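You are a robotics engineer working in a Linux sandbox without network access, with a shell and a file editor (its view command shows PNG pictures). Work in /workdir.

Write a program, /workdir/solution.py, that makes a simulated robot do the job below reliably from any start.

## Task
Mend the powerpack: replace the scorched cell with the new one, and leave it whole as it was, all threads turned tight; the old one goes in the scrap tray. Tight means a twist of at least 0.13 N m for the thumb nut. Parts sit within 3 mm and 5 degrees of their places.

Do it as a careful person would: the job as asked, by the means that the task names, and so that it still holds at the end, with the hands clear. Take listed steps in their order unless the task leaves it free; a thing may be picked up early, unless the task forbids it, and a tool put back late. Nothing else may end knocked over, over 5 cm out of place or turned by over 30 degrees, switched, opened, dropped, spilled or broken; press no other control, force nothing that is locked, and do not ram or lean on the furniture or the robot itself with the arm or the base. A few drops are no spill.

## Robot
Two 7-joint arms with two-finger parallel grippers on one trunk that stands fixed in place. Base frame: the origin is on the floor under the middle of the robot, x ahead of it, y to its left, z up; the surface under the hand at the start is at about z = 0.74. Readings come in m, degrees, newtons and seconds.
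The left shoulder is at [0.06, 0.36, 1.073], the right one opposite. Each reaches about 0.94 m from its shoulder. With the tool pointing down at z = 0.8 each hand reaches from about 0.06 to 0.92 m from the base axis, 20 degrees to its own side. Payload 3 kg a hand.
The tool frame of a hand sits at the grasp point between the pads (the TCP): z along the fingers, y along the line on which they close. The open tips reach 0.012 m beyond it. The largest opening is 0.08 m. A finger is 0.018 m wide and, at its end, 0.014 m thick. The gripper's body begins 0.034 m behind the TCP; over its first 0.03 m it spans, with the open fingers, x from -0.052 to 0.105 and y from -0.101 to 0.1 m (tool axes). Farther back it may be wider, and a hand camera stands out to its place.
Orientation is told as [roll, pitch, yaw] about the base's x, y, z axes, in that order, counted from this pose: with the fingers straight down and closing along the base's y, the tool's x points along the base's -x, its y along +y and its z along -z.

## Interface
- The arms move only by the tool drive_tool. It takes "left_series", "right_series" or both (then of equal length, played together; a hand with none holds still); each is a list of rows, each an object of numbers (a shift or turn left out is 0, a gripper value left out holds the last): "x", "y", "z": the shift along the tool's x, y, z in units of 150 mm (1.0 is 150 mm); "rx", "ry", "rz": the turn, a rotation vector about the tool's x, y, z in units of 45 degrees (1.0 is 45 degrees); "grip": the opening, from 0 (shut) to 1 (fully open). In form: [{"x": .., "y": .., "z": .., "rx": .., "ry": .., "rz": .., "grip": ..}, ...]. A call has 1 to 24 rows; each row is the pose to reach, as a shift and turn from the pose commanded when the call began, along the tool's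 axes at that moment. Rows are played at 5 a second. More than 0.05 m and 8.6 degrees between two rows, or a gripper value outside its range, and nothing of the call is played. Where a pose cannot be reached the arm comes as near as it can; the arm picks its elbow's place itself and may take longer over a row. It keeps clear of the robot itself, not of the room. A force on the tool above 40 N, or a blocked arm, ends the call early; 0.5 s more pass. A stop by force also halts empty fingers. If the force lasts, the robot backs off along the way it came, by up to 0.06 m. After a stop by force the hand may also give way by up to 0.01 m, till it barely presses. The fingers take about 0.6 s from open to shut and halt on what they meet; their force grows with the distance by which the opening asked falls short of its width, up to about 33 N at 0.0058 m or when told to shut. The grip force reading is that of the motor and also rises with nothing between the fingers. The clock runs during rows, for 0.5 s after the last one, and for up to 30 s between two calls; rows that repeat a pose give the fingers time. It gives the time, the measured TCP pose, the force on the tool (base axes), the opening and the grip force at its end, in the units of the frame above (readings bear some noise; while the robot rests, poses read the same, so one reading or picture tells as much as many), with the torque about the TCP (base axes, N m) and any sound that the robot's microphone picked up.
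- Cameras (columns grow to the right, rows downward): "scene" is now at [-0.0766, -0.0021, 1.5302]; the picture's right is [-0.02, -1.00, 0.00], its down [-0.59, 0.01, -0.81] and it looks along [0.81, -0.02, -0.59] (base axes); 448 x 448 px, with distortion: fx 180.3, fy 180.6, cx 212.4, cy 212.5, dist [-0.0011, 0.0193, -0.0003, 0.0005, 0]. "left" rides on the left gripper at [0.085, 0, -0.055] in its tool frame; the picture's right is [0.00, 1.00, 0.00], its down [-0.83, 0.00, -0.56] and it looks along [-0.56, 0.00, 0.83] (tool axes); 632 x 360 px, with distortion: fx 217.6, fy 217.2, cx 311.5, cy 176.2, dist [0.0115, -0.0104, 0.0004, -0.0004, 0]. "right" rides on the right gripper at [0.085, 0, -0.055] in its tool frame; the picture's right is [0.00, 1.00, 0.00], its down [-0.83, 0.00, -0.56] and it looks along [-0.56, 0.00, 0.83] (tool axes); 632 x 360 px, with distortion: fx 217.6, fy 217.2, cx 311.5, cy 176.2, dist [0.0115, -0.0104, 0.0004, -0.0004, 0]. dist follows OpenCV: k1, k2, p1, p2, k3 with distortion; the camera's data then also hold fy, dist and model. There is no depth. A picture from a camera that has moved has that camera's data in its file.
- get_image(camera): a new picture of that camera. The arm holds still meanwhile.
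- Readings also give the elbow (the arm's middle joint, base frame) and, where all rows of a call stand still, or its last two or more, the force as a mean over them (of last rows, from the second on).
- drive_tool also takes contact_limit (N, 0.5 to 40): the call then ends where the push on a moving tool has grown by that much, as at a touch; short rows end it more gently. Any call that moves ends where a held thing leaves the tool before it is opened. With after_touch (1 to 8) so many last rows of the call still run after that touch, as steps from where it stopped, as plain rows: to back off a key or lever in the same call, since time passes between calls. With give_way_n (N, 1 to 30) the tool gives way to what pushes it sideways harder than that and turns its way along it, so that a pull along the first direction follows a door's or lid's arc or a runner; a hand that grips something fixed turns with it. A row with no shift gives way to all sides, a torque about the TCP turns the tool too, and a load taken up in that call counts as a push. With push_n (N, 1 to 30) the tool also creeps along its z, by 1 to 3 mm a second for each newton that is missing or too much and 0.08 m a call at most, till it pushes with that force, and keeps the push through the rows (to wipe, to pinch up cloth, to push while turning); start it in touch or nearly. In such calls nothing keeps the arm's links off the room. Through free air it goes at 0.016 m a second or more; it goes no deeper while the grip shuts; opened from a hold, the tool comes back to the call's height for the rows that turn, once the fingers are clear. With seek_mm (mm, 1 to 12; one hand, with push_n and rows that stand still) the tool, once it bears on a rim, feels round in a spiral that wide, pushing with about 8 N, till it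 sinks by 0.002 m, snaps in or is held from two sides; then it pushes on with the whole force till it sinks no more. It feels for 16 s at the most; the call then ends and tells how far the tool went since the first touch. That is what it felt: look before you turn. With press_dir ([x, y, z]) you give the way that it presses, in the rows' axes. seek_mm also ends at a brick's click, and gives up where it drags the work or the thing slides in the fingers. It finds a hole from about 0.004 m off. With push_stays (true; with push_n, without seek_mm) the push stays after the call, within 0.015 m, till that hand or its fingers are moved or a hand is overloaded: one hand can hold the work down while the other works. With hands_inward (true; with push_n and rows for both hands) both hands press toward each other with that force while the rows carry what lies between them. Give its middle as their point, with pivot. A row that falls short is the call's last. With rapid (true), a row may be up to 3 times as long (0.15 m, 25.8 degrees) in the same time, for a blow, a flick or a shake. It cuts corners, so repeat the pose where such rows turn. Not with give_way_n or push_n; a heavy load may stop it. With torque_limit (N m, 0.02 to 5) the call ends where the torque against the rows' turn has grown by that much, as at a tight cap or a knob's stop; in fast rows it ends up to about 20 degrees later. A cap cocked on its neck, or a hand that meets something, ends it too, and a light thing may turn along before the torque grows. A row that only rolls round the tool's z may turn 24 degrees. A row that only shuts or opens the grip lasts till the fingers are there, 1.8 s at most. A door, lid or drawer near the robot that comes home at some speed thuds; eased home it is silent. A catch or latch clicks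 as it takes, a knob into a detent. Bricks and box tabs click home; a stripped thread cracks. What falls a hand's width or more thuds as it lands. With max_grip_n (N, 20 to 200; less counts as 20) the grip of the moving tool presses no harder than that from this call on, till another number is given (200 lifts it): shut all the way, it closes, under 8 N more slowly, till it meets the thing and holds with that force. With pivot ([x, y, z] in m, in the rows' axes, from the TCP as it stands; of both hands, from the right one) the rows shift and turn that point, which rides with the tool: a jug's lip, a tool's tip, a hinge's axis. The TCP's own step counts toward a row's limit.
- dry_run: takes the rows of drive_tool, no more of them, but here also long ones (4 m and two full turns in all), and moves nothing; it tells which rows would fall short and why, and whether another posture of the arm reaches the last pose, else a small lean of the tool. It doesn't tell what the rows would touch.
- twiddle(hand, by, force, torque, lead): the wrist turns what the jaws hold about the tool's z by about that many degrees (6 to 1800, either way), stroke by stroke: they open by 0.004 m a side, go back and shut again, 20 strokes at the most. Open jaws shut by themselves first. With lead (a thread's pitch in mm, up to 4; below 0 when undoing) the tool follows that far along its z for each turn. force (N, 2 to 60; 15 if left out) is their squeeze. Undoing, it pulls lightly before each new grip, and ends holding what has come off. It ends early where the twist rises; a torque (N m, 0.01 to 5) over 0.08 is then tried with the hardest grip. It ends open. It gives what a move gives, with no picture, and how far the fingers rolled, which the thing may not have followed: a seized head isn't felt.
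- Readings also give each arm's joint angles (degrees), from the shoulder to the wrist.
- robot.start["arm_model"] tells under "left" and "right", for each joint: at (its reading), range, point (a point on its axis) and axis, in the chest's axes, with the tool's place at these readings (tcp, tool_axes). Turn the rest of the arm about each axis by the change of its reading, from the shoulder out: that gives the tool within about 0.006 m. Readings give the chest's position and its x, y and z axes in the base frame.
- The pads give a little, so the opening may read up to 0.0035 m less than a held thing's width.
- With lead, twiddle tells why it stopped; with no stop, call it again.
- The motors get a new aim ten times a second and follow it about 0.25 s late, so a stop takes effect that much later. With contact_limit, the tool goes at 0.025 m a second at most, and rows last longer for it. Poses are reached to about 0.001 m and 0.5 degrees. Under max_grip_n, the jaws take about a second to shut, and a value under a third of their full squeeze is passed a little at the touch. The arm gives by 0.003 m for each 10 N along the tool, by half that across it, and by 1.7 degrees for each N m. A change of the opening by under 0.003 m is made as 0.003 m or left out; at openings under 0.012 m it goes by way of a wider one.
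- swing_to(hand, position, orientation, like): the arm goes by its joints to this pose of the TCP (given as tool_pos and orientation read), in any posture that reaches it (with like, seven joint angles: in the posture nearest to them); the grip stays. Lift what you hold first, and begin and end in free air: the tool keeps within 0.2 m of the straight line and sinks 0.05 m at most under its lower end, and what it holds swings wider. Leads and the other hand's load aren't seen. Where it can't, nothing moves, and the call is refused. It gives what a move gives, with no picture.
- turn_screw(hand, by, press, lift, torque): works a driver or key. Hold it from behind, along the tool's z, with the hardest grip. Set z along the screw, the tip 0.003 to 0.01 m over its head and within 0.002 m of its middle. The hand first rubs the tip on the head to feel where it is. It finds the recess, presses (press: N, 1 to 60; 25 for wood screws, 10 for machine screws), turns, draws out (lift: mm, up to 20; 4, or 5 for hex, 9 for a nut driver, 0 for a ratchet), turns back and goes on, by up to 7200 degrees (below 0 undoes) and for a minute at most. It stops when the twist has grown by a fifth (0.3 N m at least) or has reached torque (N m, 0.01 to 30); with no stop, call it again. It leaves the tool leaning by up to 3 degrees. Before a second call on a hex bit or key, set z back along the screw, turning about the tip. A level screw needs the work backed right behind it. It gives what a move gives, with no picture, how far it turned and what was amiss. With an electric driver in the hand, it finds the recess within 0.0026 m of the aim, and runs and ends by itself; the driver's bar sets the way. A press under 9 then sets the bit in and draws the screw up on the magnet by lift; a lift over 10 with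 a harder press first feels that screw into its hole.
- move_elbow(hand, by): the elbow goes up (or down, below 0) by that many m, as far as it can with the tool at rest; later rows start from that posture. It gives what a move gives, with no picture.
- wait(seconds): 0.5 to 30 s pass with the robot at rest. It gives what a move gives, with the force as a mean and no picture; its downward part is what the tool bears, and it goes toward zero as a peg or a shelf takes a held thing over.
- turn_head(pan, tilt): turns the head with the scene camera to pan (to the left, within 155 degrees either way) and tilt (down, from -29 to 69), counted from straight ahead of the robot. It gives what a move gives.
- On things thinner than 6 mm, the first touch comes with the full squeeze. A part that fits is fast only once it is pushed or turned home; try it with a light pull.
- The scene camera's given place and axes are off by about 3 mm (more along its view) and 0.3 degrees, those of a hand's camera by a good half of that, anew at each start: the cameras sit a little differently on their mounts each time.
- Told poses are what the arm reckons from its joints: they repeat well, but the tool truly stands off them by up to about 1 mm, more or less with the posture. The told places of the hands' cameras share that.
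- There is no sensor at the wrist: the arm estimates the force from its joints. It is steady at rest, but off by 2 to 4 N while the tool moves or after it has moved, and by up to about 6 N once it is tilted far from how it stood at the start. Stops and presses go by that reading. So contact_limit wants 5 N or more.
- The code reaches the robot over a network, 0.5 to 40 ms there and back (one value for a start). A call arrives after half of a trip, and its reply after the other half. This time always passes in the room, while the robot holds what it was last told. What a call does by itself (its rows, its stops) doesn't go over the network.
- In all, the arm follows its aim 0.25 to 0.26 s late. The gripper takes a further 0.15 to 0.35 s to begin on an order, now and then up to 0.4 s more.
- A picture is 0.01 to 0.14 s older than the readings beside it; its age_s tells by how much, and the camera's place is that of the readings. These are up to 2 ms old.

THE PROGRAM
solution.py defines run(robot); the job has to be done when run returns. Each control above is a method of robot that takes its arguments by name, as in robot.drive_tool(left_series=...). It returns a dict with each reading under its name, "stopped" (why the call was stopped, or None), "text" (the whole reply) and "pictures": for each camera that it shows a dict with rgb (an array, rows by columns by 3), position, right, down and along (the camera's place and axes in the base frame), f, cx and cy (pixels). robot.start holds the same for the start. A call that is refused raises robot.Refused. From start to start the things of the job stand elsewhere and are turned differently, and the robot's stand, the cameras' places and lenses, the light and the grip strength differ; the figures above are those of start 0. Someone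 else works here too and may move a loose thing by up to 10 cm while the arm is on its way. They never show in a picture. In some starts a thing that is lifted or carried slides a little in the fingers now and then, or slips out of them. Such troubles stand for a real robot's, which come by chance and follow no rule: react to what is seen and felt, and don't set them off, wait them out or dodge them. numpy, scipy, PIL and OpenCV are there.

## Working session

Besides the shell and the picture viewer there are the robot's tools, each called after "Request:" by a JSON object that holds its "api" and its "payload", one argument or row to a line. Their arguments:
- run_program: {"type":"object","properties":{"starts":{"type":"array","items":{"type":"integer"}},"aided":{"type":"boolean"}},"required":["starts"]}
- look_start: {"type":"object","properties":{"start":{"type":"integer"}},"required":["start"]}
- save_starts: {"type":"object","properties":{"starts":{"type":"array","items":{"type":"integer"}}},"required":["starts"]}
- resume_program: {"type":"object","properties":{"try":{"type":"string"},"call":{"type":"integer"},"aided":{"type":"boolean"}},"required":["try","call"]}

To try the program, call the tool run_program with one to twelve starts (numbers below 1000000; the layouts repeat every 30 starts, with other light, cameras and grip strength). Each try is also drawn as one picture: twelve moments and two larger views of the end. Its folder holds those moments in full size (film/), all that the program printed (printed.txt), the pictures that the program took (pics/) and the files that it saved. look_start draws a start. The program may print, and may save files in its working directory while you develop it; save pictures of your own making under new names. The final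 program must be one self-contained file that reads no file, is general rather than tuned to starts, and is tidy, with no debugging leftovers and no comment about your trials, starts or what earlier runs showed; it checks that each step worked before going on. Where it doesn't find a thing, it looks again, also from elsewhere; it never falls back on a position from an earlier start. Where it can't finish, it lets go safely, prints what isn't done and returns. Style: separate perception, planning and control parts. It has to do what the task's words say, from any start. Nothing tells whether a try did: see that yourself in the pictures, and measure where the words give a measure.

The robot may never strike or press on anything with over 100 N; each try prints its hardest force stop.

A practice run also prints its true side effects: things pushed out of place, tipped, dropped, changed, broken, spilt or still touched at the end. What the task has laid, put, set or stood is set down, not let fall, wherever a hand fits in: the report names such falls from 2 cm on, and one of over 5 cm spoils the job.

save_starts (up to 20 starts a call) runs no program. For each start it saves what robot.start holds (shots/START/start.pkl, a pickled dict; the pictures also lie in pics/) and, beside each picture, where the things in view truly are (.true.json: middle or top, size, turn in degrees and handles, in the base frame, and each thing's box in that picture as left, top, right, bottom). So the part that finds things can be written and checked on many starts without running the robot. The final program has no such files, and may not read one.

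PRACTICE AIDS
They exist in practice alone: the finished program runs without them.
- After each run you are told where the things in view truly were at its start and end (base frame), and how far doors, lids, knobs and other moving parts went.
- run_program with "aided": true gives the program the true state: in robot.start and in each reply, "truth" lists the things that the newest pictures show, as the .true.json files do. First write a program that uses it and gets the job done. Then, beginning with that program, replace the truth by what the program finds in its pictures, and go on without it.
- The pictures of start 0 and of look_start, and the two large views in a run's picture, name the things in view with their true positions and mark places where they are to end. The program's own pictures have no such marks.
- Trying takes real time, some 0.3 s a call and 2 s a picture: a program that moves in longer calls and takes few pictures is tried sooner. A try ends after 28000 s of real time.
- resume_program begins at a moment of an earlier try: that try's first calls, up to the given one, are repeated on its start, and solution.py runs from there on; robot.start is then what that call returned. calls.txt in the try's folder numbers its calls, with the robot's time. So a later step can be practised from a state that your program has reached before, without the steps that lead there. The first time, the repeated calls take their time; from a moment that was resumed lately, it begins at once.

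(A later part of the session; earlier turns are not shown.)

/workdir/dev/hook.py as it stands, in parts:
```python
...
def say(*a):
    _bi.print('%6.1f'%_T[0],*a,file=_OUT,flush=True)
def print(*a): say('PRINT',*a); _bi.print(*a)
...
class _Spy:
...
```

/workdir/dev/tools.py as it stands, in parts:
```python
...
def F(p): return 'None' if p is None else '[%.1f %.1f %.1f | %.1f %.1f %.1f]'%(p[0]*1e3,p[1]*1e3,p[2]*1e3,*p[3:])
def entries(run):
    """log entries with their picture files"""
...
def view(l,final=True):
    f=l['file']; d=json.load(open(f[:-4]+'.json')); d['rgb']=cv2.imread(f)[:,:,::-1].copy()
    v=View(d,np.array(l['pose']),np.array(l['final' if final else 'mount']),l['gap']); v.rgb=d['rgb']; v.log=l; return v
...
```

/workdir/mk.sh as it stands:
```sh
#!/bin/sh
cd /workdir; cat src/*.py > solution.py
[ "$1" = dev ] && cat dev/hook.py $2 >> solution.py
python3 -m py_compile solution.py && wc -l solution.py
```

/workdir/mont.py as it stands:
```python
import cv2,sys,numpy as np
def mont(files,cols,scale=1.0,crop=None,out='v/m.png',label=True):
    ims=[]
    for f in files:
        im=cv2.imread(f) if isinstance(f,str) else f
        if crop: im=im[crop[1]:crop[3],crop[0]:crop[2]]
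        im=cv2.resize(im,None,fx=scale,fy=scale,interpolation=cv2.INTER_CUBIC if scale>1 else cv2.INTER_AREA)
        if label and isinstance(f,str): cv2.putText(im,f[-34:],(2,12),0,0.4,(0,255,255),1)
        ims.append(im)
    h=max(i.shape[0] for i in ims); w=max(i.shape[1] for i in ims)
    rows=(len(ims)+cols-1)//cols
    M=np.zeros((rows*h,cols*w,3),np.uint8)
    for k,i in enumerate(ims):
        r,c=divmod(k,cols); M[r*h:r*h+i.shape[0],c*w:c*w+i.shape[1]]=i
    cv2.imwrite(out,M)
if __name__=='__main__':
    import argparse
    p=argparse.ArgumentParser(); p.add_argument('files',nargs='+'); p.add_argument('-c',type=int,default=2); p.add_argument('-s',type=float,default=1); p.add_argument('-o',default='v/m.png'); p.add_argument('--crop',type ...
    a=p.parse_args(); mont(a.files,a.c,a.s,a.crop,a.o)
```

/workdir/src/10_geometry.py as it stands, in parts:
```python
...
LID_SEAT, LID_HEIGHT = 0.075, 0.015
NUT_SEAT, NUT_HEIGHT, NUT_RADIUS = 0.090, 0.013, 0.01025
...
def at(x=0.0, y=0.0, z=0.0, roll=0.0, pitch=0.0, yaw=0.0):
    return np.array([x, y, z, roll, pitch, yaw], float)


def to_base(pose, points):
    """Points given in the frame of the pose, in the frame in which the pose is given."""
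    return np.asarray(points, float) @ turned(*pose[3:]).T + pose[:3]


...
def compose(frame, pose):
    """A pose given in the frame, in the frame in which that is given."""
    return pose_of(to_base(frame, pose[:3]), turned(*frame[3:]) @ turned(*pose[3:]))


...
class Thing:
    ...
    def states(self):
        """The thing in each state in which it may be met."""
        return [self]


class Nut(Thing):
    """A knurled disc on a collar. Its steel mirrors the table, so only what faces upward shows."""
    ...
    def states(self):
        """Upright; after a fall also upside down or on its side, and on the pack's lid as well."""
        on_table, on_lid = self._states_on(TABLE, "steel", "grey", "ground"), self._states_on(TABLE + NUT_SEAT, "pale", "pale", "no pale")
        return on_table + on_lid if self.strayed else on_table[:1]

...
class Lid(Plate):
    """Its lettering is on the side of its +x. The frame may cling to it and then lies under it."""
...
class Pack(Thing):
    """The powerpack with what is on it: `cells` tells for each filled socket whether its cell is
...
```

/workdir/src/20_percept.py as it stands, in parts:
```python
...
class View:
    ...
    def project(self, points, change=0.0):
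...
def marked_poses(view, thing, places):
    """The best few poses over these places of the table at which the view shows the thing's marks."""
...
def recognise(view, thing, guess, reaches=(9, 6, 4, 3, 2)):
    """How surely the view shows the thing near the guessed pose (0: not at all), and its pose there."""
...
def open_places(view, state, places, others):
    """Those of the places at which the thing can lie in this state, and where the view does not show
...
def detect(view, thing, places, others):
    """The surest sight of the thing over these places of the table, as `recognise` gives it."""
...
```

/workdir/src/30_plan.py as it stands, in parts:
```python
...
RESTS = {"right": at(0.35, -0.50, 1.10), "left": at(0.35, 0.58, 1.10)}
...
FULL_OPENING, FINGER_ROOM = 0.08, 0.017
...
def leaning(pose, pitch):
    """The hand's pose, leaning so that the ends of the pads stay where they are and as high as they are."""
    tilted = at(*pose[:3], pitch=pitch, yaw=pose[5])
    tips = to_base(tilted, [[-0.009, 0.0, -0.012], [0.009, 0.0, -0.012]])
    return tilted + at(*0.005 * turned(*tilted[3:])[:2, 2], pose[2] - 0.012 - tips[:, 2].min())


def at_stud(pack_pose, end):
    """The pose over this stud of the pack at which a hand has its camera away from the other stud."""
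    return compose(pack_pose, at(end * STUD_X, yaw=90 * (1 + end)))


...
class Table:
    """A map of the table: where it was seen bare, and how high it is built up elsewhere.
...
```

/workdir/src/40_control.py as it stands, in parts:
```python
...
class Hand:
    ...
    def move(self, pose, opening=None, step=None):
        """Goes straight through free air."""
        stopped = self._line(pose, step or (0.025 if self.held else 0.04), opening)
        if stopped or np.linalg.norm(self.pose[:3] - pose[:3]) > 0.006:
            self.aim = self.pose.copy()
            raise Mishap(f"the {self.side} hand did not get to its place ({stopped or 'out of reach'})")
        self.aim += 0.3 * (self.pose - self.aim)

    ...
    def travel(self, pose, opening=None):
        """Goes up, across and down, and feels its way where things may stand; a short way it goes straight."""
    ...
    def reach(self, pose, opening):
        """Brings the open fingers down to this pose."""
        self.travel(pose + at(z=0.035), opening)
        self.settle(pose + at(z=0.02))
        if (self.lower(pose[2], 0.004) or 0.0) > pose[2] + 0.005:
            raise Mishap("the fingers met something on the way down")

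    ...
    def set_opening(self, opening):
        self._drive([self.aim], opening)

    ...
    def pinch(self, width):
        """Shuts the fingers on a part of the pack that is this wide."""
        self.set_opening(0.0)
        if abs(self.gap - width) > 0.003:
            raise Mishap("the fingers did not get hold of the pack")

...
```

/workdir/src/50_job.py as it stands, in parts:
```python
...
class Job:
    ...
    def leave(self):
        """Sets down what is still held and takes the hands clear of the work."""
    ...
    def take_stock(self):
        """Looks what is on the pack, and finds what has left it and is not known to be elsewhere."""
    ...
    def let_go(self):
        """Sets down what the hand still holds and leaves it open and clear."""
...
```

```bash
cd /workdir; grep -n "def tighten_nut" -A22 old/src9/50_job.py; cat dev/x_nuts.py | head -40; grep -h "twiddle" runs/048_start4*/trace.txt | grep " 0.19 " | head -60; ls runs/049_start4; head -c 1500 runs/049_start4/calls.txt
```

```text
185:    def tighten_nut(self, end):
186-        """Tightening one nut also draws the other tight, so the last one is tried before it is turned."""
187-        self.reach_nut(end)
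188-        if not self.tight:
189-            self.snug_nut(end)
190-            self.hand.twiddle(65, self.TIGHTENING)
191-        for _ in range(3):
192-            if "torque" in self.hand.twiddle(10, self.PROOF):
193-                self.tight.add(end)
194-                return
195-            self.hand.twiddle(20, self.TIGHTENING)
196-        raise Mishap("the nut still turns")
197-
198-    def straighten(self):
199-        """Lifts the closed pack a little by its lid and sets it where it stood before the nuts were turned."""
200-        hand, grip = self.hand, at(z=LID_SEAT + Lid.hold_at)
201-        self.reach(compose(self.pack.pose, grip), Lid.width + FINGER_ROOM)
202-        try:
203-            hand.pinch(Lid.width)
204-            self.lift(0.005)
205-            hand.move(compose(self.home, grip) + at(z=0.005), step=0.005)
206-        finally:
207-            hand.lower(TABLE + grip[2] - 0.002)
_init=Job.__init__
def _init2(self,robot):
    _init(self,robot); self.swapped=self.scrapped=True
Job.__init__=_init2
1160.8   #346 twiddle 65 0.19 -> 65.0 [0.5093, -0.1062, 0.8436] [-0.1, 0.0, -101.8] None
1241.3   #390 twiddle 65 0.19 -> 37.0 [0.5647, -0.1086, 0.8439] [0.1, -0.2, -18.4] the twist at the wrist rose to the torque asked for
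1283.7   #403 twiddle 20 0.19 -> 2.0 [0.5633, 0.0158, 0.8442] [0.2, -0.1, 55.3] the twist at the wrist rose to the torque asked for
1304.4   #415 twiddle 65 0.19 -> 65.0 [0.5113, -0.0059, 0.8442] [-0.1, 0.0, -57.2] None
1212.1   #364 twiddle 65 0.19 -> 65.0 [0.5636, 0.0414, 0.8436] [0.0, -0.2, -51.8] None
calls.txt
film
film.png
log.json
pics
printed.txt
solution.py
trace.txt
1 1.0 s drive_tool
2 4.1 s drive_tool
3 5.0 s drive_tool
4 6.6 s drive_tool
5 6.6 s get_image
6 9.1 s drive_tool
7 9.1 s get_image
8 11.0 s drive_tool
9 11.0 s get_image
10 13.5 s drive_tool
11 13.5 s get_image
12 40.9 s drive_tool
13 42.4 s drive_tool
14 42.4 s get_image
15 44.8 s drive_tool
16 49.7 s drive_tool
17 50.9 s drive_tool
18 50.9 s get_image
19 52.0 s drive_tool
20 53.1 s drive_tool
21 53.1 s get_image
22 54.2 s drive_tool
23 57.6 s drive_tool
24 57.6 s get_image
25 61.1 s drive_tool
26 62.0 s drive_tool
27 62.1 s get_image
28 64.2 s drive_tool
29 65.1 s drive_tool
30 65.2 s get_image
31 70.0 s drive_tool
32 71.1 s drive_tool
33 72.0 s drive_tool
34 73.0 s drive_tool
35 73.9 s drive_tool
36 75.6 s drive_tool
37 79.5 s drive_tool
38 81.4 s drive_tool
39 82.7 s drive_tool
40 83.7 s drive_tool
41 85.4 s drive_tool
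42 87.0 s drive_tool
43 87.9 s drive_tool
44 93.3 s twiddle
45 94.7 s drive_tool
46 100.1 s twiddle
47 101.4 s drive_tool
48 106.8 s twiddle
49 108.2 s drive_tool
50 121.0 s twiddle
51 122.4 s drive_tool
52 134.9 s twiddle
53 135.6 s drive_tool
54 136.7 s drive_tool
55 138.9 s drive_tool
56 142.6 s drive_tool
57 143.5 s drive_tool
58 144.7 s drive_tool
59 147.6 s drive_tool
60 147.6 s get_image
61 152.2 s drive_tool
62 153.3 s drive_tool
63 154.7 s drive_tool
64 155.6 s drive_tool
65 157.5 s drive_tool
66 161.2 s drive_tool
67 163.2 s drive_tool
68 164.1 s drive_tool
69 165.0 s drive_tool
70 166.7 s drive_tool
71 168.3 s drive_tool
72 169.3 s drive_tool
73 
```

```bash
cd /workdir; cat > dev/x_torque.py <<'EOF'

def run(robot):
    spy=_Spy(robot); job=Job(spy)
    job.take_stock()
    def nuts(): say('NUTS',[(x['centre'],x['yaw']) for x in spy.truth if x['name'] in('thumb nut','contact lid')])
    nuts()
    def rd(h,tag):
        r=spy.wait(seconds=0.5); s=h.side
        say(tag,'yaw %.1f'%r[s+'_orientation'][2],'T',r[s+'_ft_torque'],'F',r[s+'_force'],'gap',r[s+'_finger_gap'],r[s+'_grip_force'], 'other T',r[('left' if s=='right' else 'right')+'_ft_torque'])
    for end in (-1,1):
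        self=job
        turner, holder = (self.right, self.left)[::-end]
        grips = {turner: (compose(at_stud(self.pack.pose, end), at(z=NUT_SEAT + Nut.hold_at, yaw=15)), Nut.width + 0.01),
                 holder: (leaning(compose(at_stud(self.pack.pose, -end), at(-0.005, z=LID_SEAT + Lid.hold_at)), -25), Lid.width + FINGER_ROOM)}
        for hand in (self.right, self.left): hand.reach(*grips[hand])
        holder.pinch(Lid.width)
        start=turner.aim.copy()
        for stroke in range(5):
            turner.move(start); rd(turner,'open')
            turner.pinch(Nut.width); rd(turner,'shut')
            for k in range(5):
                turner.move(turner.aim-at(yaw=6)); rd(turner,' step')
            turner.set_opening(grips[turner][1]); rd(turner,'opened')
        for hand in (turner, holder): hand.set_opening(grips[hand][1])
        self.left.travel(RESTS["left"])
        job.let_go(); job.take_stock(); nuts()
    job.leave()
EOF
./mk.sh dev dev/x_torque.py
```

```text
1891 solution.py
```

Request:
{"api": "run_program", "payload": {
  "starts": [4,21,7,12],
  "aided": true
}}

```text
start 4: the program ran to its end; ended at 295 s after 235 calls; force stops 0; side effects: none; picture: runs/050_start4/film.png
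truly, at the start (base frame, m): cell frame middle [0.613, 0.005, 0.81], turned -90.0 degrees; contact lid middle [0.613, 0.005, 0.822], turned -90.0 degrees; battery cell middle [0.613, 0.039, 0.781], turned -90.0 degrees; battery cell middle [0.613, 0.016, 0.781], turned -90.0 degrees; new cell middle [0.448, 0.121, 0.773], turned 37.0 degrees; battery cell middle [0.613, -0.029, 0.781], turned -90.0 degrees; thumb nut middle [0.613, 0.068, 0.836], turned -90.0 degrees; thumb nut middle [0.613, -0.058, 0.836], turned -90.0 degrees; scorched cell middle [0.613, -0.006, 0.781], turned -90.0 degrees; scrap tray top [0.614, -0.144, 0.744], turned -107.0 degrees; swab tube middle [0.52, -0.244, 0.785], turned -90.0 degrees; red lens brush middle [0.43, -0.262, 0.788], turned -90.0 degrees; lens fluid bottle middle [0.53, -0.297, 0.774], turned -90.0 degrees; air blower middle [0.435, -0.327, 0.798], turned -90.0 degrees; scrap tray middle [0.614, -0.144, 0.752], turned -107.0 degrees; orange keycap middle [0.644, 0.242, 0.745], turned -90.0 degrees
truly, at the end (base frame, m): cell frame middle [0.613, 0.005, 0.81], turned -90.0 degrees; contact lid middle [0.613, 0.005, 0.822], turned -90.0 degrees; battery cell middle [0.613, 0.039, 0.781], turned -90.0 degrees; battery cell middle [0.613, 0.016, 0.781], turned -90.0 degrees; new cell middle [0.448, 0.121, 0.773], turned 37.0 degrees; battery cell middle [0.613, -0.029, 0.781], turned -90.0 degrees; thumb nut middle [0.613, 0.068, 0.836], turned -167.0 degrees; thumb nut middle [0.612, -0.058, 0.836], turned 136.0 degrees; scorched cell middle [0.613, -0.006, 0.781], turned -90.0 degrees; scrap tray top [0.614, -0.144, 0.744], turned -107.0 degrees; screen spray middle [0.44, -0.394, 0.795], turned -90.0 degrees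; air blower middle [0.435, -0.327, 0.798], turned -90.0 degrees; putty pot middle [0.525, -0.367, 0.769], turned -90.0 degrees; red lens brush middle [0.43, -0.262, 0.788], turned -90.0 degrees; lens fluid bottle middle [0.53, -0.297, 0.774], turned -90.0 degrees; swab tube middle [0.52, -0.244, 0.785], turned -90.0 degrees

start 21: the program ran to its end; ended at 295 s after 233 calls; force stops 0; side effects: none; picture: runs/050_start21/film.png
truly, at the start (base frame, m): contact lid middle [0.513, 0.105, 0.822], turned -90.0 degrees; new cell middle [0.6, 0.086, 0.773], turned 167.0 degrees; thumb nut middle [0.513, 0.168, 0.836], turned -90.0 degrees; thumb nut middle [0.513, 0.042, 0.836], turned -90.0 degrees; scrap tray top [0.535, -0.045, 0.744], turned -90.0 degrees; grey keycap middle [0.543, 0.39, 0.745], turned -90.0 degrees; orange keycap middle [0.543, 0.342, 0.745], turned -90.0 degrees; orange keycap middle [0.596, 0.39, 0.745], turned -97.0 degrees; grey keycap middle [0.596, 0.342, 0.745], turned -97.0 degrees; teal keycap middle [0.543, 0.438, 0.745], turned -83.0 degrees; teal keycap middle [0.596, 0.438, 0.745], turned -83.0 degrees; swab tube middle [0.42, -0.144, 0.785], turned -90.0 degrees; cell stand middle [0.513, 0.255, 0.751], turned -90.0 degrees; black knob middle [0.675, 0.405, 0.748], turned -90.0 degrees; lens fluid bottle middle [0.43, -0.197, 0.774], turned -90.0 degrees; cleaning caddy middle [0.433, -0.222, 0.752], turned -90.0 degrees
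truly, at the end (base frame, m): cell frame middle [0.512, 0.105, 0.81], turned -90.0 degrees; contact lid middle [0.512, 0.105, 0.822], turned -90.0 degrees; battery cell middle [0.512, 0.139, 0.781], turned -90.0 degrees; battery cell middle [0.512, 0.117, 0.781], turned -90.0 degrees; new cell middle [0.6, 0.086, 0.773], turned 167.0 degrees; battery cell middle [0.512, 0.071, 0.781], turned -90.0 degrees; thumb nut middle [0.512, 0.168, 0.836], turned -150.0 degrees; thumb nut middle [0.512, 0.042, 0.836], turned 137.0 degrees; scorched cell middle [0.512, 0.094, 0.781], turned -90.0 degrees; scrap tray top [0.535, -0.045, 0.744], turned -90.0 degrees; screen spray middle [0.34, -0.294, 0.795], turned -90.0 degrees; keypad base middle [0.545, 0.59, 0.755], turned -90.0 degrees; putty pot middle [0.425, -0.267, 0.769], turned -90.0 degrees; air blower middle [0.335, -0.227, 0.798], turned -90.0 degrees; teal keycap middle [0.543, 0.438, 0.745], turned -83.0 degrees; grey keycap middle [0.543, 0.39, 0.745], turned -90.0 degrees

start 7: the program crashed; ended at 161 s after 61 calls; force stops 0; side effects: none; picture: runs/050_start7/film.png
truly, at the start (base frame, m): cell frame middle [0.613, 0.005, 0.81], turned -90.0 degrees; contact lid middle [0.613, 0.005, 0.822], turned -90.0 degrees; battery cell middle [0.613, 0.039, 0.781], turned -90.0 degrees; battery cell middle [0.613, 0.016, 0.781], turned -90.0 degrees; new cell middle [0.723, 0.049, 0.773], turned -110.0 degrees; battery cell middle [0.613, -0.029, 0.781], turned -90.0 degrees; thumb nut middle [0.613, 0.068, 0.836], turned -90.0 degrees; thumb nut middle [0.613, -0.058, 0.836], turned -90.0 degrees; scorched cell middle [0.613, -0.006, 0.781], turned -90.0 degrees; scrap tray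 top [0.635, -0.145, 0.744], turned -90.0 degrees; swab tube middle [0.52, -0.244, 0.785], turned -90.0 degrees; lens fluid bottle middle [0.53, -0.297, 0.774], turned -90.0 degrees; scrap tray middle [0.635, -0.145, 0.752], turned -90.0 degrees; cleaning caddy middle [0.533, -0.322, 0.752], turned -90.0 degrees; red lens brush middle [0.43, -0.262, 0.788], turned -90.0 degrees; putty pot middle [0.525, -0.367, 0.769], turned -90.0 degrees
truly, at the end (base frame, m): cell frame middle [0.613, 0.005, 0.81], turned -90.0 degrees; contact lid middle [0.613, 0.005, 0.822], turned -90.0 degrees; battery cell middle [0.613, 0.039, 0.781], turned -90.0 degrees; battery cell middle [0.613, 0.016, 0.781], turned -90.0 degrees; new cell middle [0.723, 0.049, 0.773], turned -110.0 degrees; battery cell middle [0.613, -0.029, 0.781], turned -90.0 degrees; thumb nut middle [0.613, 0.068, 0.836], turned -90.0 degrees; thumb nut middle [0.613, -0.058, 0.836], turned -90.0 degrees; scorched cell middle [0.613, -0.006, 0.781], turned -90.0 degrees; scrap tray top [0.635, -0.145, 0.744], turned -90.0 degrees; red lens brush middle [0.43, -0.262, 0.788], turned -90.0 degrees; swab tube middle [0.52, -0.244, 0.785], turned -90.0 degrees; air blower middle [0.435, -0.327, 0.798], turned -90.0 degrees; lens fluid bottle middle [0.53, -0.297, 0.774], turned -90.0 degrees; powerpack base middle [0.613, 0.005, 0.79], turned -90.0 degrees; scrap tray middle [0.635, -0.145, 0.752], turned -90.0 degrees
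Traceback (most recent call last):
  File "solution.py", line 1868, in run
    job.take_stock()
    ~~~~~~~~~~~~~~^^
  File "solution.py", line 1450, in take_stock
    self.survey()
    ~~~~~~~~~~~^^
  File "solution.py", line 1488, in survey
    self.inspect()
    ~~~~~~~~~~~~^^
  File "solution.py", line 1844, in g
    r=f(self,*a,**k)
  File "solution.py", line 1508, in inspect
    view = self.close_in(self.pack, lambda: compose(self.pack.pose, at(0.0, -0.01, 0.18, yaw=-90)))
  File "solution.py", line 1600, in close_in
    raise Mishap(f"the {thing.name} is not seen in one place")
<run_path>.Mishap: the powerpack is not seen in one place

start 12: the program ran to its end; ended at 289 s after 231 calls; force stops 0; side effects: none; picture: runs/050_start12/film.png
truly, at the start (base frame, m): cell frame middle [0.563, -0.045, 0.81], turned -90.0 degrees; contact lid middle [0.563, -0.045, 0.822], turned -90.0 degrees; battery cell middle [0.563, -0.011, 0.781], turned -90.0 degrees; battery cell middle [0.563, -0.034, 0.781], turned -90.0 degrees; new cell middle [0.555, 0.188, 0.773], turned 158.0 degrees; battery cell middle [0.563, -0.079, 0.781], turned -90.0 degrees; thumb nut middle [0.563, 0.018, 0.836], turned -90.0 degrees; thumb nut middle [0.563, -0.108, 0.836], turned -90.0 degrees; scorched cell middle [0.563, -0.056, 0.781], turned -90.0 degrees; scrap tray top [0.656, -0.09, 0.744], turned -8.0 degrees; swab tube middle [0.47, -0.294, 0.785], turned -90.0 degrees; red lens brush middle [0.38, -0.312, 0.788], turned -90.0 degrees; lens fluid bottle middle [0.48, -0.347, 0.774], turned -90.0 degrees; air blower middle [0.385, -0.377, 0.798], turned -90.0 degrees; cleaning caddy middle [0.483, -0.372, 0.752], turned -90.0 degrees; putty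 pot middle [0.475, -0.417, 0.769], turned -90.0 degrees
truly, at the end (base frame, m): cell frame middle [0.562, -0.045, 0.81], turned -90.0 degrees; contact lid middle [0.562, -0.045, 0.822], turned -90.0 degrees; battery cell middle [0.562, -0.011, 0.781], turned -90.0 degrees; battery cell middle [0.562, -0.033, 0.781], turned -90.0 degrees; new cell middle [0.555, 0.188, 0.773], turned 158.0 degrees; battery cell middle [0.562, -0.078, 0.781], turned -90.0 degrees; thumb nut middle [0.562, 0.018, 0.836], turned 179.0 degrees; thumb nut middle [0.562, -0.108, 0.836], turned 124.0 degrees; scorched cell middle [0.562, -0.056, 0.781], turned -90.0 degrees; scrap tray top [0.656, -0.09, 0.744], turned -8.0 degrees; screen spray middle [0.39, -0.444, 0.795], turned -90.0 degrees; air blower middle [0.385, -0.377, 0.798], turned -90.0 degrees; putty pot middle [0.475, -0.417, 0.769], turned -90.0 degrees; red lens brush middle [0.38, -0.312, 0.788], turned -90.0 degrees; lens fluid bottle middle [0.48, -0.347, 0.774], turned -90.0 degrees; swab tube middle [0.47, -0.294, 0.785], turned -90.0 degrees
```

```bash
cd /workdir; cat runs/050_start7/trace.txt | head -40; cat runs/050_start4/trace.txt | cut -c1-170 | head -100
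```

```text
  33.8   #14 sight powerpack False [308.8 -88.5 740.0 | 0.0 0.0 89.9] true [0.613, 0.005, 0.79] yaw -90.0 tilt 0
  33.8 #14 search powerpack
  42.8   #18 sight powerpack False [308.8 -88.5 740.0 | 0.0 0.0 89.9] true [0.613, 0.005, 0.79] yaw -90.0 tilt 0
  60.7   #24 sight powerpack False [309.2 -64.7 740.0 | 0.0 0.0 89.9] true [0.613, 0.005, 0.79] yaw -90.0 tilt 0
  60.7 #24 search powerpack
  70.1   #28 sight powerpack False [309.2 -64.7 740.0 | 0.0 0.0 89.9] true [0.613, 0.005, 0.79] yaw -90.0 tilt 0
  87.6   #34 sight powerpack False [309.3 -64.2 740.0 | 0.0 0.0 89.9] true [0.613, 0.005, 0.79] yaw -90.0 tilt 0
  87.6 #34 search powerpack
  96.8   #38 sight powerpack False [309.3 -64.2 740.0 | 0.0 0.0 89.9] true [0.613, 0.005, 0.79] yaw -90.0 tilt 0
 114.7   #44 sight powerpack False [309.3 -63.9 740.0 | 0.0 0.0 89.9] true [0.613, 0.005, 0.79] yaw -90.0 tilt 0
 114.7 #44 search powerpack
 124.5   #48 sight powerpack False [309.3 -63.9 740.0 | 0.0 0.0 89.9] true [0.613, 0.005, 0.79] yaw -90.0 tilt 0
 142.9   #54 sight powerpack False [309.1 -63.8 740.0 | 0.0 0.0 90.1] true [0.613, 0.005, 0.79] yaw -90.0 tilt 0
 142.9 #54 search powerpack
 151.7   #58 sight powerpack False [309.1 -63.8 740.0 | 0.0 0.0 90.1] true [0.613, 0.005, 0.79] yaw -90.0 tilt 0
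  32.5   #14 pack [612.6 4.4 740.0 | 0.0 0.0 89.5] lid {-1: -0.1, 1: -2.0} true [0.613, 0.005, 0.79] yaw -90.0 tilt 0
  51.3   mount [1.0 1.2 -1.4 | -0.1 -0.1 0.0] seat [0.0 0.0 75.0 | 0.0 -0.0 0.0]
  53.9   #30 pack [613.0 4.8 740.0 | 0.0 0.0 89.8] lid {-1: 0.3, 1: -0.3} true [0.613, 0.005, 0.79] yaw -90.0 tilt 0
  53.9 NUTS [([0.613, 0.005, 0.822], -90.0), ([0.613, 0.068, 0.836], -90.0), ([0.613, -0.058, 0.836], -90.0)]
  78.2 open yaw 104.8 T [0.02, 0.16, 0.1] F [0.9, 0.4, -0.7] gap 0.0307 0.1 other T [0.31, 0.26, -0.05]
  80.5 shut yaw 104.8 T [0.05, 0.16, 0.1] F [1.7, 0.7, -0.4] gap 0.0197 39.0 other T [0.16, 0.29, 0.02]
  82.5  step yaw 98.6 T [0.0, 0.32, 0.08] F [1.6, 0.2, -1.2] gap 0.0197 38.5 other T [0.08, 0.28, -0.01]
  84.4  step yaw 92.8 T [-0.15, 0.33, 0.02] F [2.7, 2.2, -2.1] gap 0.0197 38.4 other T [0.11, 0.29, -0.18]
  86.3  step yaw 86.6 T [-0.21, 0.28, -0.04] F [2.5, 2.6, -1.8] gap 0.0197 39.2 other T [0.11, 0.3, -0.01]
  88.3  step yaw 80.8 T [-0.23, 0.2, -0.03] F [1.0, 2.1, -1.4] gap 0.0197 39.4 other T [0.12, 0.31, -0.18]
  90.2  step yaw 74.8 T [-0.01, 0.26, -0.04] F [1.1, 0.4, -1.0] gap 0.0197 39.5 other T [-0.06, 0.29, -0.2]
  92.4 opened yaw 74.8 T [-0.02, 0.25, -0.04] F [1.0, 0.2, -1.0] gap 0.0307 0.1 other T [0.2, 0.31, 0.02]
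  95.1 open yaw 104.6 T [-0.21, 0.36, 0.17] F [3.0, 1.8, -1.5] gap 0.0307 0.1 other T [0.27, 0.34, 0.05]
  97.2 shut yaw 104.6 T [-0.19, 0.38, 0.18] F [2.5, 1.5, -1.3] gap 0.0197 39.3 other T [0.08, 0.29, 0.02]
  99.2  step yaw 98.7 T [-0.09, 0.2, 0.18] F [1.2, 1.2, -1.2] gap 0.0197 39.0 other T [-0.01, 0.3, -0.16]
 101.1  step yaw 92.8 T [-0.09, 0.25, 0.04] F [1.5, 1.4, 0.5] gap 0.0197 39.1 other T [0.29, 0.32, 0.05]
 103.1  step yaw 86.7 T [0.1, 0.25, 0.0] F [1.2, 0.4, -0.2] gap 0.0197 38.6 other T [-0.06, 0.35, -0.19]
 105.0  step yaw 80.8 T [-0.04, 0.15, 0.1] F [0.5, 0.8, 0.8] gap 0.0197 39.0 other T [-0.05, 0.27, -0.2]
 107.0  step yaw 74.8 T [-0.16, 0.25, 0.03] F [0.8, 0.5, 0.1] gap 0.0197 39.4 other T [0.06, 0.35, -0.22]
 109.1 opened yaw 74.8 T [-0.11, 0.29, -0.03] F [1.4, 0.6, -1.1] gap 0.0307 0.1 other T [0.12, 0.35, 0.04]
 111.9 open yaw 104.8 T [-0.2, 0.32, 0.02] F [1.6, 2.3, -1.6] gap 0.0307 0.0 other T [0.12, 0.28, 0.0]
 114.0 shut yaw 104.8 T [-0.2, 0.32, 0.02] F [0.7, 1.9, -1.8] gap 0.0197 39.0 other T [0.1, 0.28, 0.03]
 116.0  step yaw 98.8 T [-0.07, 0.44, 0.02] F [1.5, 1.1, -2.2] gap 0.0197 38.9 other T [0.08, 0.33, -0.06]
 117.9  step yaw 92.8 T [-0.11, 0.41, 0.02] F [2.5, 2.3, -0.8] gap 0.0197 39.0 other T [0.06, 0.25, -0.1]
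 119.8  step yaw 87.1 T [0.06, 0.22, 0.08] F [0.6, 0.8, 1.2] gap 0.0197 39.8 other T [-0.12, 0.24, -0.25]
 121.8  step yaw 80.7 T [0.05, 0.28, 0.06] F [1.3, 0.2, -0.2] gap 0.0197 38.7 other T [0.21, 0.29, -0.01]
 123.7  step yaw 74.9 T [-0.04, 0.09, 0.11] F [0.0, 0.9, -0.7] gap 0.0197 39.1 other T [0.14, 0.29, -0.11]
 125.9 opened yaw 74.9 T [-0.09, 0.17, 0.06] F [1.1, 1.1, -1.3] gap 0.0307 0.0 other T [0.07, 0.27, 0.04]
 128.4 open yaw 104.6 T [-0.22, 0.21, 0.06] F [1.8, 1.3, 0.7] gap 0.0307 0.0 other T [0.08, 0.27, -0.02]
 130.5 shut yaw 104.6 T [-0.24, 0.23, 0.07] F [1.4, 1.3, 0.7] gap 0.0197 39.3 other T [0.09, 0.25, 0.05]
 132.5  step yaw 98.8 T [-0.09, 0.26, 0.18] F [0.4, 0.6, 0.5] gap 0.0197 39.4 other T [0.28, 0.24, 0.05]
 134.4  step yaw 92.9 T [-0.1, 0.35, 0.18] F [0.0, 1.3, 0.9] gap 0.0197 39.3 other T [0.05, 0.27, 0.03]
 136.4  step yaw 86.7 T [-0.18, 0.43, 0.17] F [1.7, 1.5, 0.5] gap 0.0197 38.9 other T [-0.26, 0.25, -0.17]
 138.3  step yaw 80.9 T [-0.14, 0.32, 0.15] F [-0.5, 0.6, -0.6] gap 0.0197 38.5 other T [0.04, 0.25, 0.06]
 140.2  step yaw 74.8 T [0.09, 0.31, 0.14] F [0.5, -0.2, -0.4] gap 0.0197 39.3 other T [0.23, 0.28, 0.12]
 142.2 opened yaw 74.8 T [0.06, 0.29, 0.04] F [1.5, -0.6, -0.4] gap 0.0307 0.0 other T [-0.27, 0.23, -0.21]
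 144.7 open yaw 104.2 T [0.07, 0.3, 0.13] F [1.5, 0.3, 0.1] gap 0.0307 0.1 other T [0.23, 0.17, -0.05]
 146.9 shut yaw 104.8 T [0.17, 0.33, 0.16] F [1.0, -0.9, 0.6] gap 0.0197 38.8 other T [0.04, 0.17, 0.1]
 148.8  step yaw 98.5 T [0.01, 0.35, 0.21] F [1.1, 1.6, 0.0] gap 0.0197 39.4 other T [0.06, 0.18, -0.02]
 150.7  step yaw 92.8 T [0.1, 0.28, 0.16] F [1.0, 0.7, 0.2] gap 0.0197 39.1 other T [0.17, 0.19, 0.05]
 152.7  step yaw 86.8 T [0.0, 0.32, 0.21] F [-0.2, 1.1, 0.1] gap 0.0197 39.1 other T [0.01, 0.18, -0.02]
 154.6  step yaw 80.6 T [-0.05, 0.48, 0.18] F [3.2, 0.7, 0.7] gap 0.0199 39.0 other T [0.13, 0.19, 0.08]
 156.6  step yaw 74.9 T [-0.16, 0.48, 0.19] F [0.2, 1.4, -0.1] gap 0.0199 39.2 other T [0.02, 0.18, 0.04]
 158.5 opened yaw 74.4 T [-0.24, 0.47, 0.12] F [2.9, 1.9, -0.5] gap 0.03 0.1 other T [0.21, 0.22, 0.1]
 170.8   #131 pack [612.9 5.1 740.0 | 0.0 0.0 89.7] lid {-1: 0.1, 1: -0.2} true [0.613, 0.005, 0.79] yaw -90.0 tilt 0
 170.8 NUTS [([0.613, 0.005, 0.822], -90.0), ([0.613, 0.068, 0.836], -90.0), ([0.613, -0.058, 0.836], 137.0)]
 195.8 open yaw -75.4 T [0.12, 0.26, 0.03] F [2.4, -1.2, 0.8] gap 0.0307 0.0 other T [-0.47, 0.5, 0.16]
 197.9 shut yaw -75.4 T [0.1, 0.22, 0.03] F [-0.7, -1.0, 1.4] gap 0.0197 39.1 other T [-0.18, 0.37, 0.07]
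 199.9  step yaw -81.1 T [0.2, 0.33, 0.03] F [2.6, -0.4, 1.1] gap 0.0197 39.1 other T [-0.17, 0.33, -0.11]
 201.8  step yaw -87.2 T [0.03, 0.11, 0.07] F [0.6, -0.3, 0.5] gap 0.0197 39.1 other T [-0.03, 0.31, -0.2]
 203.8  step yaw -93.0 T [0.02, 0.04, 0.03] F [0.0, -0.1, 0.1] gap 0.0197 38.7 other T [-0.39, 0.34, -0.21]
 205.7  step yaw -98.9 T [0.08, 0.19, -0.03] F [0.8, -1.0, 0.8] gap 0.0197 39.5 other T [-0.13, 0.34, -0.03]
 207.6  step yaw -105.1 T [0.04, 0.35, 0.06] F [1.1, -1.0, -0.3] gap 0.0197 39.0 other T [0.05, 0.44, 0.4]
 209.6 opened yaw -105.1 T [0.08, 0.35, 0.01] F [1.7, -1.3, -0.9] gap 0.0307 0.1 other T [-0.36, 0.4, 0.24]
 212.1 open yaw -75.6 T [0.13, 0.31, -0.17] F [2.4, -0.8, -0.1] gap 0.0307 0.0 other T [-0.18, 0.35, 0.14]
 214.3 shut yaw -75.6 T [0.15, 0.31, -0.18] F [2.2, -0.9, 0.1] gap 0.0197 38.8 other T [-0.18, 0.35, 0.12]
 216.2  step yaw -81.4 T [0.13, 0.26, -0.07] F [2.4, -1.2, 0.4] gap 0.0197 39.3 other T [-0.5, 0.34, 0.06]
 218.1  step yaw -87.2 T [0.19, 0.2, -0.03] F [2.4, -1.9, -1.3] gap 0.0197 39.1 other T [-0.21, 0.34, 0.08]
 220.1  step yaw -93.4 T [0.2, 0.26, -0.05] F [1.7, -1.8, 0.2] gap 0.0197 39.0 other T [-0.45, 0.49, 0.11]
 222.0  step yaw -99.2 T [0.07, 0.33, -0.06] F [3.8, 0.5, -0.2] gap 0.0197 38.4 other T [-0.12, 0.27, 0.11]
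 224.0  step yaw -105.2 T [0.11, 0.33, -0.03] F [2.5, -1.4, -2.2] gap 0.0197 38.5 other T [-0.21, 0.24, 0.35]
 225.9 opened yaw -105.7 T [0.13, 0.32, -0.06] F [1.7, -1.3, -2.3] gap 0.0307 0.0 other T [-0.24, 0.35, 0.28]
 228.4 open yaw -75.7 T [0.01, 0.2, -0.03] F [2.5, 0.4, -0.9] gap 0.0307 0.0 other T [-0.25, 0.34, 0.09]
 230.6 shut yaw -75.6 T [0.0, 0.2, -0.01] F [2.2, 0.8, -0.8] gap 0.0197 39.0 other T [-0.02, 0.34, 0.34]
 232.5  step yaw -81.6 T [0.1, 0.15, 0.06] F [1.8, 2.3, 0.4] gap 0.0197 39.2 other T [-0.12, 0.35, 0.08]
 234.5  step yaw -87.3 T [0.15, 0.21, -0.04] F [6.0, -0.5, -1.4] gap 0.0197 39.3 other T [-0.11, 0.28, 0.23]
 236.4  step yaw -93.5 T [0.27, 0.2, 0.09] F [3.0, 2.0, 0.1] gap 0.0199 38.8 other T [-0.31, 0.36, 0.16]
 238.4  step yaw -99.6 T [0.12, 0.16, 0.06] F [2.0, -1.4, -0.3] gap 0.0199 39.5 other T [-0.19, 0.39, 0.39]
 240.3  step yaw -105.6 T [0.1, 0.33, -0.13] F [3.6, -0.6, -1.8] gap 0.0199 38.7 other T [0.21, 0.24, 0.19]
 242.4 opened yaw -105.7 T [0.15, 0.35, -0.14] F [3.1, -1.4, -1.6] gap 0.031 0.1 other T [0.1, 0.22, 0.06]
 245.2 open yaw -75.4 T [0.07, 0.11, -0.12] F [1.0, -1.3, -1.7] gap 0.031 0.0 other T [0.11, 0.23, -0.01]
 247.3 shut yaw -75.4 T [0.14, 0.19, -0.11] F [1.8, -0.9, -1.4] gap 0.0197 38.7 other T [-0.1, 0.28, 0.2]
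 249.3  step yaw -81.5 T [-0.09, 0.31, 0.03] F [3.9, -0.4, -0.8] gap 0.0197 38.8 other T [-0.08, 0.3, 0.18]
 251.3  step yaw -87.3 T [0.09, 0.26, 0.0] F [2.4, -1.0, -1.7] gap 0.0197 38.8 other T [-0.01, 0.38, 0.15]
 253.2  step yaw -93.3 T [0.02, 0.18, 0.13] F [3.7, -0.3, -2.0] gap 0.0197 39.1 other T [-0.37, 0.4, 0.28]
 255.2  step yaw -99.5 T [0.09, 0.38, -0.05] F [3.3, -1.9, -1.3] gap 0.0199 39.1 other T [-0.07, 0.53, 0.5]
 257.1  step yaw -105.3 T [0.02, 0.3, -0.01] F [1.8, 0.1, -1.6] gap 0.0199 39.0 other T [-0.14, 0.36, 0.2]
 259.1 opened yaw -105.3 T [0.03, 0.3, -0.1] F [1.8, 0.8, -1.7] gap 0.03 0.0 other T [-0.17, 0.38, 0.21]
 261.6 open yaw -75.5 T [-0.02, 0.19, -0.11] F [1.2, 0.5, -0.4] gap 0.03 0.1 other T [-0.06, 0.28, 0.08]
 263.8 shut yaw -75.5 T [-0.01, 0.21, -0.06] F [0.2, 0.8, 0.3] gap 0.0199 39.5 other T [-0.46, 0.45, 0.09]
 265.7  step yaw -81.4 T [0.11, 0.15, -0.11] F [0.8, -1.2, 0.5] gap 0.0197 39.1 other T [-0.27, 0.23, -0.14]
 267.6  step yaw -87.4 T [0.17, 0.09, 0.08] F [1.9, 0.5, -0.1] gap 0.0197 38.9 other T [-0.49, 0.35, 0.05]
 269.6  step yaw -93.3 T [-0.1, 0.23, -0.02] F [3.7, 1.0, -0.5] gap 0.0197 39.3 other T [-0.13, 0.31, 0.16]
 271.5  step yaw -99.4 T [0.01, 0.3, 0.09] F [3.3, 0.2, 0.5] gap 0.0197 38.7 other T [-0.37, 0.35, -0.03]
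 273.5  step yaw -105.3 T [-0.13, 0.54, 0.05] F [5.1, 0.6, -0.7] gap 0.0199 38.9 other T [-0.15, 0.4, 0.16]
 275.4 opened yaw -105.3 T [-0.14, 0.53, -0.05] F [4.9, 0.7, -0.7] gap 0.03 0.0 other T [-0.15, 0.4, 0.17]
 288.8   #233 pack [612.8 5.2 740.0 | 0.0 0.0 89.4] lid {-1: 0.2, 1: -0.2} true [0.613, 0.005, 0.79] yaw -90.0 tilt 0
 288.8 NUTS [([0.613, 0.005, 0.822], -90.0), ([0.613, 0.068, 0.836], -167.0), ([0.612, -0.058, 0.836], 136.0)]
```

```bash
cd /workdir; cat dev/show.py dev/tools.py | head -80; python3 - <<'EOF'
import json
L=json.load(open('runs/050_start7/log.json'))
for l in L[:12]: print(l['n'],[round(x,2) for x in l['pose']],l['by'][:4])
EOF
ls runs/*_start7 -d; ls runs/050_start7/pics | head
```

```text
from tools import *
ims=[]
for a in sys.argv[1:]:
    run,ns=a.split(':'); f={l['n']:l['file'] for l in entries(run)}
    for n in map(int,ns.split(',')):
        k=min(f,key=lambda x:abs(x-n)); im=cv2.imread(f[k]); cv2.putText(im,'%s %d'%(run,k),(2,12),0,0.45,(0,255,255),1); ims.append(im)
mont(ims,2,1.25 if len(ims)<=4 else 1.1,out='/workdir/v/a.png')
import json,glob,os,sys
import numpy as np, cv2
np.set_printoptions(suppress=True,linewidth=200,precision=2)
src=''.join(open(f).read() for f in sorted(glob.glob('/workdir/src/*.py')))
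exec(compile(src,'src','exec'),globals())
def F(p): return 'None' if p is None else '[%.1f %.1f %.1f | %.1f %.1f %.1f]'%(p[0]*1e3,p[1]*1e3,p[2]*1e3,*p[3:])
def entries(run):
    """log entries with their picture files"""
    run=run if '/' in run else '/workdir/runs/'+run
    log=json.load(open(run+'/log.json'))
    fs={s:[f for f in sorted(glob.glob(run+'/pics/*_%s.png'%s),key=lambda f:int(os.path.basename(f).split('_')[0])) if not os.path.basename(f).startswith('000_')] for s in ('left','right')}
    for s in fs:
        L=[l for l in log if l['side']==s]
        if len(L)==len(fs[s]):
            for l,f in zip(L,fs[s]): l['file']=f
        else:
            P=[(f,np.array(json.load(open(f[:-4]+'.json'))['position'])) for f in fs[s]]; k=0
            for l in L:
                eye=to_base(np.array(l['pose']),View.EYE)
                while k<len(P) and np.linalg.norm(P[k][1]-eye)>0.006: k+=1
                if k<len(P): l['file']=P[k][0]; k+=1
    last={s:[l for l in log if l['side']==s][-1]['mount'] for s in fs if any(l['side']==s for l in log)}
    for l in log: l['final']=last[l['side']]; l['by']=[x for x in l['by'] if x!='_look2']
    return [l for l in log if 'file' in l]
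def view(l,final=True):
    f=l['file']; d=json.load(open(f[:-4]+'.json')); d['rgb']=cv2.imread(f)[:,:,::-1].copy()
    v=View(d,np.array(l['pose']),np.array(l['final' if final else 'mount']),l['gap']); v.rgb=d['rgb']; v.log=l; return v
def true(l,name,near=None):
    c=[x for x in l['truth'] or [] if x['name']==name and 'centre' in x]
    if near is not None: c.sort(key=lambda x:np.hypot(x['centre'][0]-near[0],x['centre'][1]-near[1]))
    return c[0] if c else None
def draw(e,s=3,pad=25,crop=True):
    im=cv2.resize(e.view.rgb[:,:,::-1],None,fx=s,fy=s,interpolation=cv2.INTER_CUBIC)
    q=lambda p:tuple(np.int32(np.round(((p+0.5)*s-0.5)*16)).tolist())
    for p,n,o,st in zip(e.pixels,e.normal,e.offset,e.strength):
        cv2.circle(im,q(p),16,(0,255,0) if st>0.3 and abs(o)<1.2 else (0,0,255),-1,cv2.LINE_AA,4)
        if st>0.3: cv2.line(im,q(p),q(p+n*o*4),(0,255,255),1,cv2.LINE_AA,4)
    if crop and len(e.pixels):
        l,t=np.maximum(0,(e.pixels.min(0)-pad)*s).astype(int); r,b=((e.pixels.max(0)+pad)*s).astype(int); im=im[t:b,l:r]
    return im
sys.path.insert(0,'/workdir')
from mont import mont
5 [0.4, -0.1, 1.06, 0.0, -0.1, 0.0] ['look', 'look_from', 'survey', 'take_stock']
7 [0.4, 0.2, 1.06, -0.1, 0.0, 0.0] ['look', 'look_from', 'survey', 'take_stock']
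9 [0.56, 0.2, 1.06, 0.1, -0.1, 0.0] ['look', 'look_from', 'survey', 'take_stock']
11 [0.56, -0.1, 1.06, 0.0, -0.1, 0.0] ['look', 'look_from', 'survey', 'take_stock']
14 [0.32, -0.09, 0.92, 0.0, 0.0, 0.0] ['look', 'look_from', 'close_in', 'inspect']
18 [0.42, -0.1, 1.06, 0.1, -0.1, 180.1] ['look', 'look_from', 'search', 'close_in']
21 [0.4, -0.1, 1.06, 0.1, -0.1, -0.1] ['look', 'look_from', 'search', 'close_in']
24 [0.32, -0.06, 0.92, 0.1, 0.3, -0.1] ['look', 'look_from', 'close_in', 'inspect']
28 [0.42, -0.1, 1.06, 0.0, 0.0, 179.8] ['look', 'look_from', 'search', 'close_in']
31 [0.4, -0.1, 1.06, 0.1, 0.0, -0.3] ['look', 'look_from', 'search', 'close_in']
34 [0.32, -0.06, 0.95, 0.1, 0.0, -0.2] ['look', 'look_from', 'close_in', 'inspect']
38 [0.42, -0.1, 1.06, 0.3, -0.1, 180.2] ['look', 'look_from', 'search', 'close_in']
runs/018_start7
runs/023_start7
runs/029_start7
runs/043_start7
runs/050_start7
000_left.json
000_left.png
000_right.json
000_right.png
000_scene.json
000_scene.png
006_right.json
006_right.png
008_right.json
008_right.png
```

```bash
cd /workdir/dev; cat > t11.py <<'EOF'
from tools import *
E=entries(sys.argv[1]); ims=[]
for l in E[:4]:
    v=view(l,False); p=Pack('p')
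    s,pose=detect(v,p,Table.POINTS,[])
    print(l['n'],round(s,2),F(pose))
    for st in p.states():
        for g in marked_poses(v,st,open_places(v,st,Table.POINTS,[])[:,:2]):
            s2,p2=recognise(v,st,g,(6,4,3,2))
            if s2>0.2: print('    ',st.lid,st.frame,round(s2,2),F(p2))
    im=v.rgb[:,:,::-1].copy()
    if pose is not None:
        for q in v.project(to_base(pose,p.hull)): cv2.circle(im,tuple(np.int32(q).tolist()),1,(0,255,0),-1)
    ims.append(im)
mont(ims,2,1.25,out='/workdir/v/a.png')
EOF
python3 t11.py 050_start7;  cp ../v/a.png ../v/b.png; python3 t11.py 043_start7
```

```text
5 0.56 [308.8 -88.5 740.0 | 0.0 0.0 89.9]
     True True 0.54 [308.8 -76.5 740.0 | 0.0 0.0 89.9]
     True True 0.33 [308.5 153.8 740.0 | 0.0 0.0 90.0]
     True True 0.56 [308.8 -88.5 740.0 | 0.0 0.0 89.9]
7 0.47 [308.9 32.5 740.0 | 0.0 0.0 90.0]
     True True 0.46 [308.9 17.4 740.0 | 0.0 0.0 90.0]
     True True 0.47 [308.9 32.5 740.0 | 0.0 0.0 90.0]
     True True 0.44 [309.0 48.8 740.0 | 0.0 0.0 90.0]
9 0.55 [615.0 4.5 740.0 | 0.0 0.0 90.2]
     True True 0.55 [615.0 4.5 740.0 | 0.0 0.0 90.2]
     True True 0.28 [601.9 4.9 740.0 | 0.0 0.0 87.3]
11 0.0 [531.1 -296.7 740.0 | 0.0 0.0 163.6]
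5 0.53 [309.3 -64.3 740.0 | 0.0 0.0 89.9]
     True True 0.53 [309.3 -64.3 740.0 | 0.0 0.0 89.9]
     True True 0.53 [309.3 -77.1 740.0 | 0.0 0.0 89.9]
     True True 0.32 [309.1 154.4 740.0 | 0.0 0.0 90.1]
7 0.47 [308.8 32.5 740.0 | 0.0 0.0 90.0]
     True True 0.46 [308.8 17.3 740.0 | 0.0 0.0 90.0]
     True True 0.47 [308.8 32.5 740.0 | 0.0 0.0 90.0]
     True True 0.45 [308.8 46.5 740.0 | 0.0 0.0 90.0]
     True True 0.47 [308.8 7.6 740.0 | 0.0 0.0 90.0]
9 0.6 [614.4 4.8 740.0 | 0.0 0.0 90.1]
     True True 0.6 [614.4 4.8 740.0 | 0.0 0.0 90.1]
11 0.57 [614.1 5.5 740.0 | 0.0 0.0 89.9]
     True True 0.57 [614.1 5.5 740.0 | 0.0 0.0 89.9]
```

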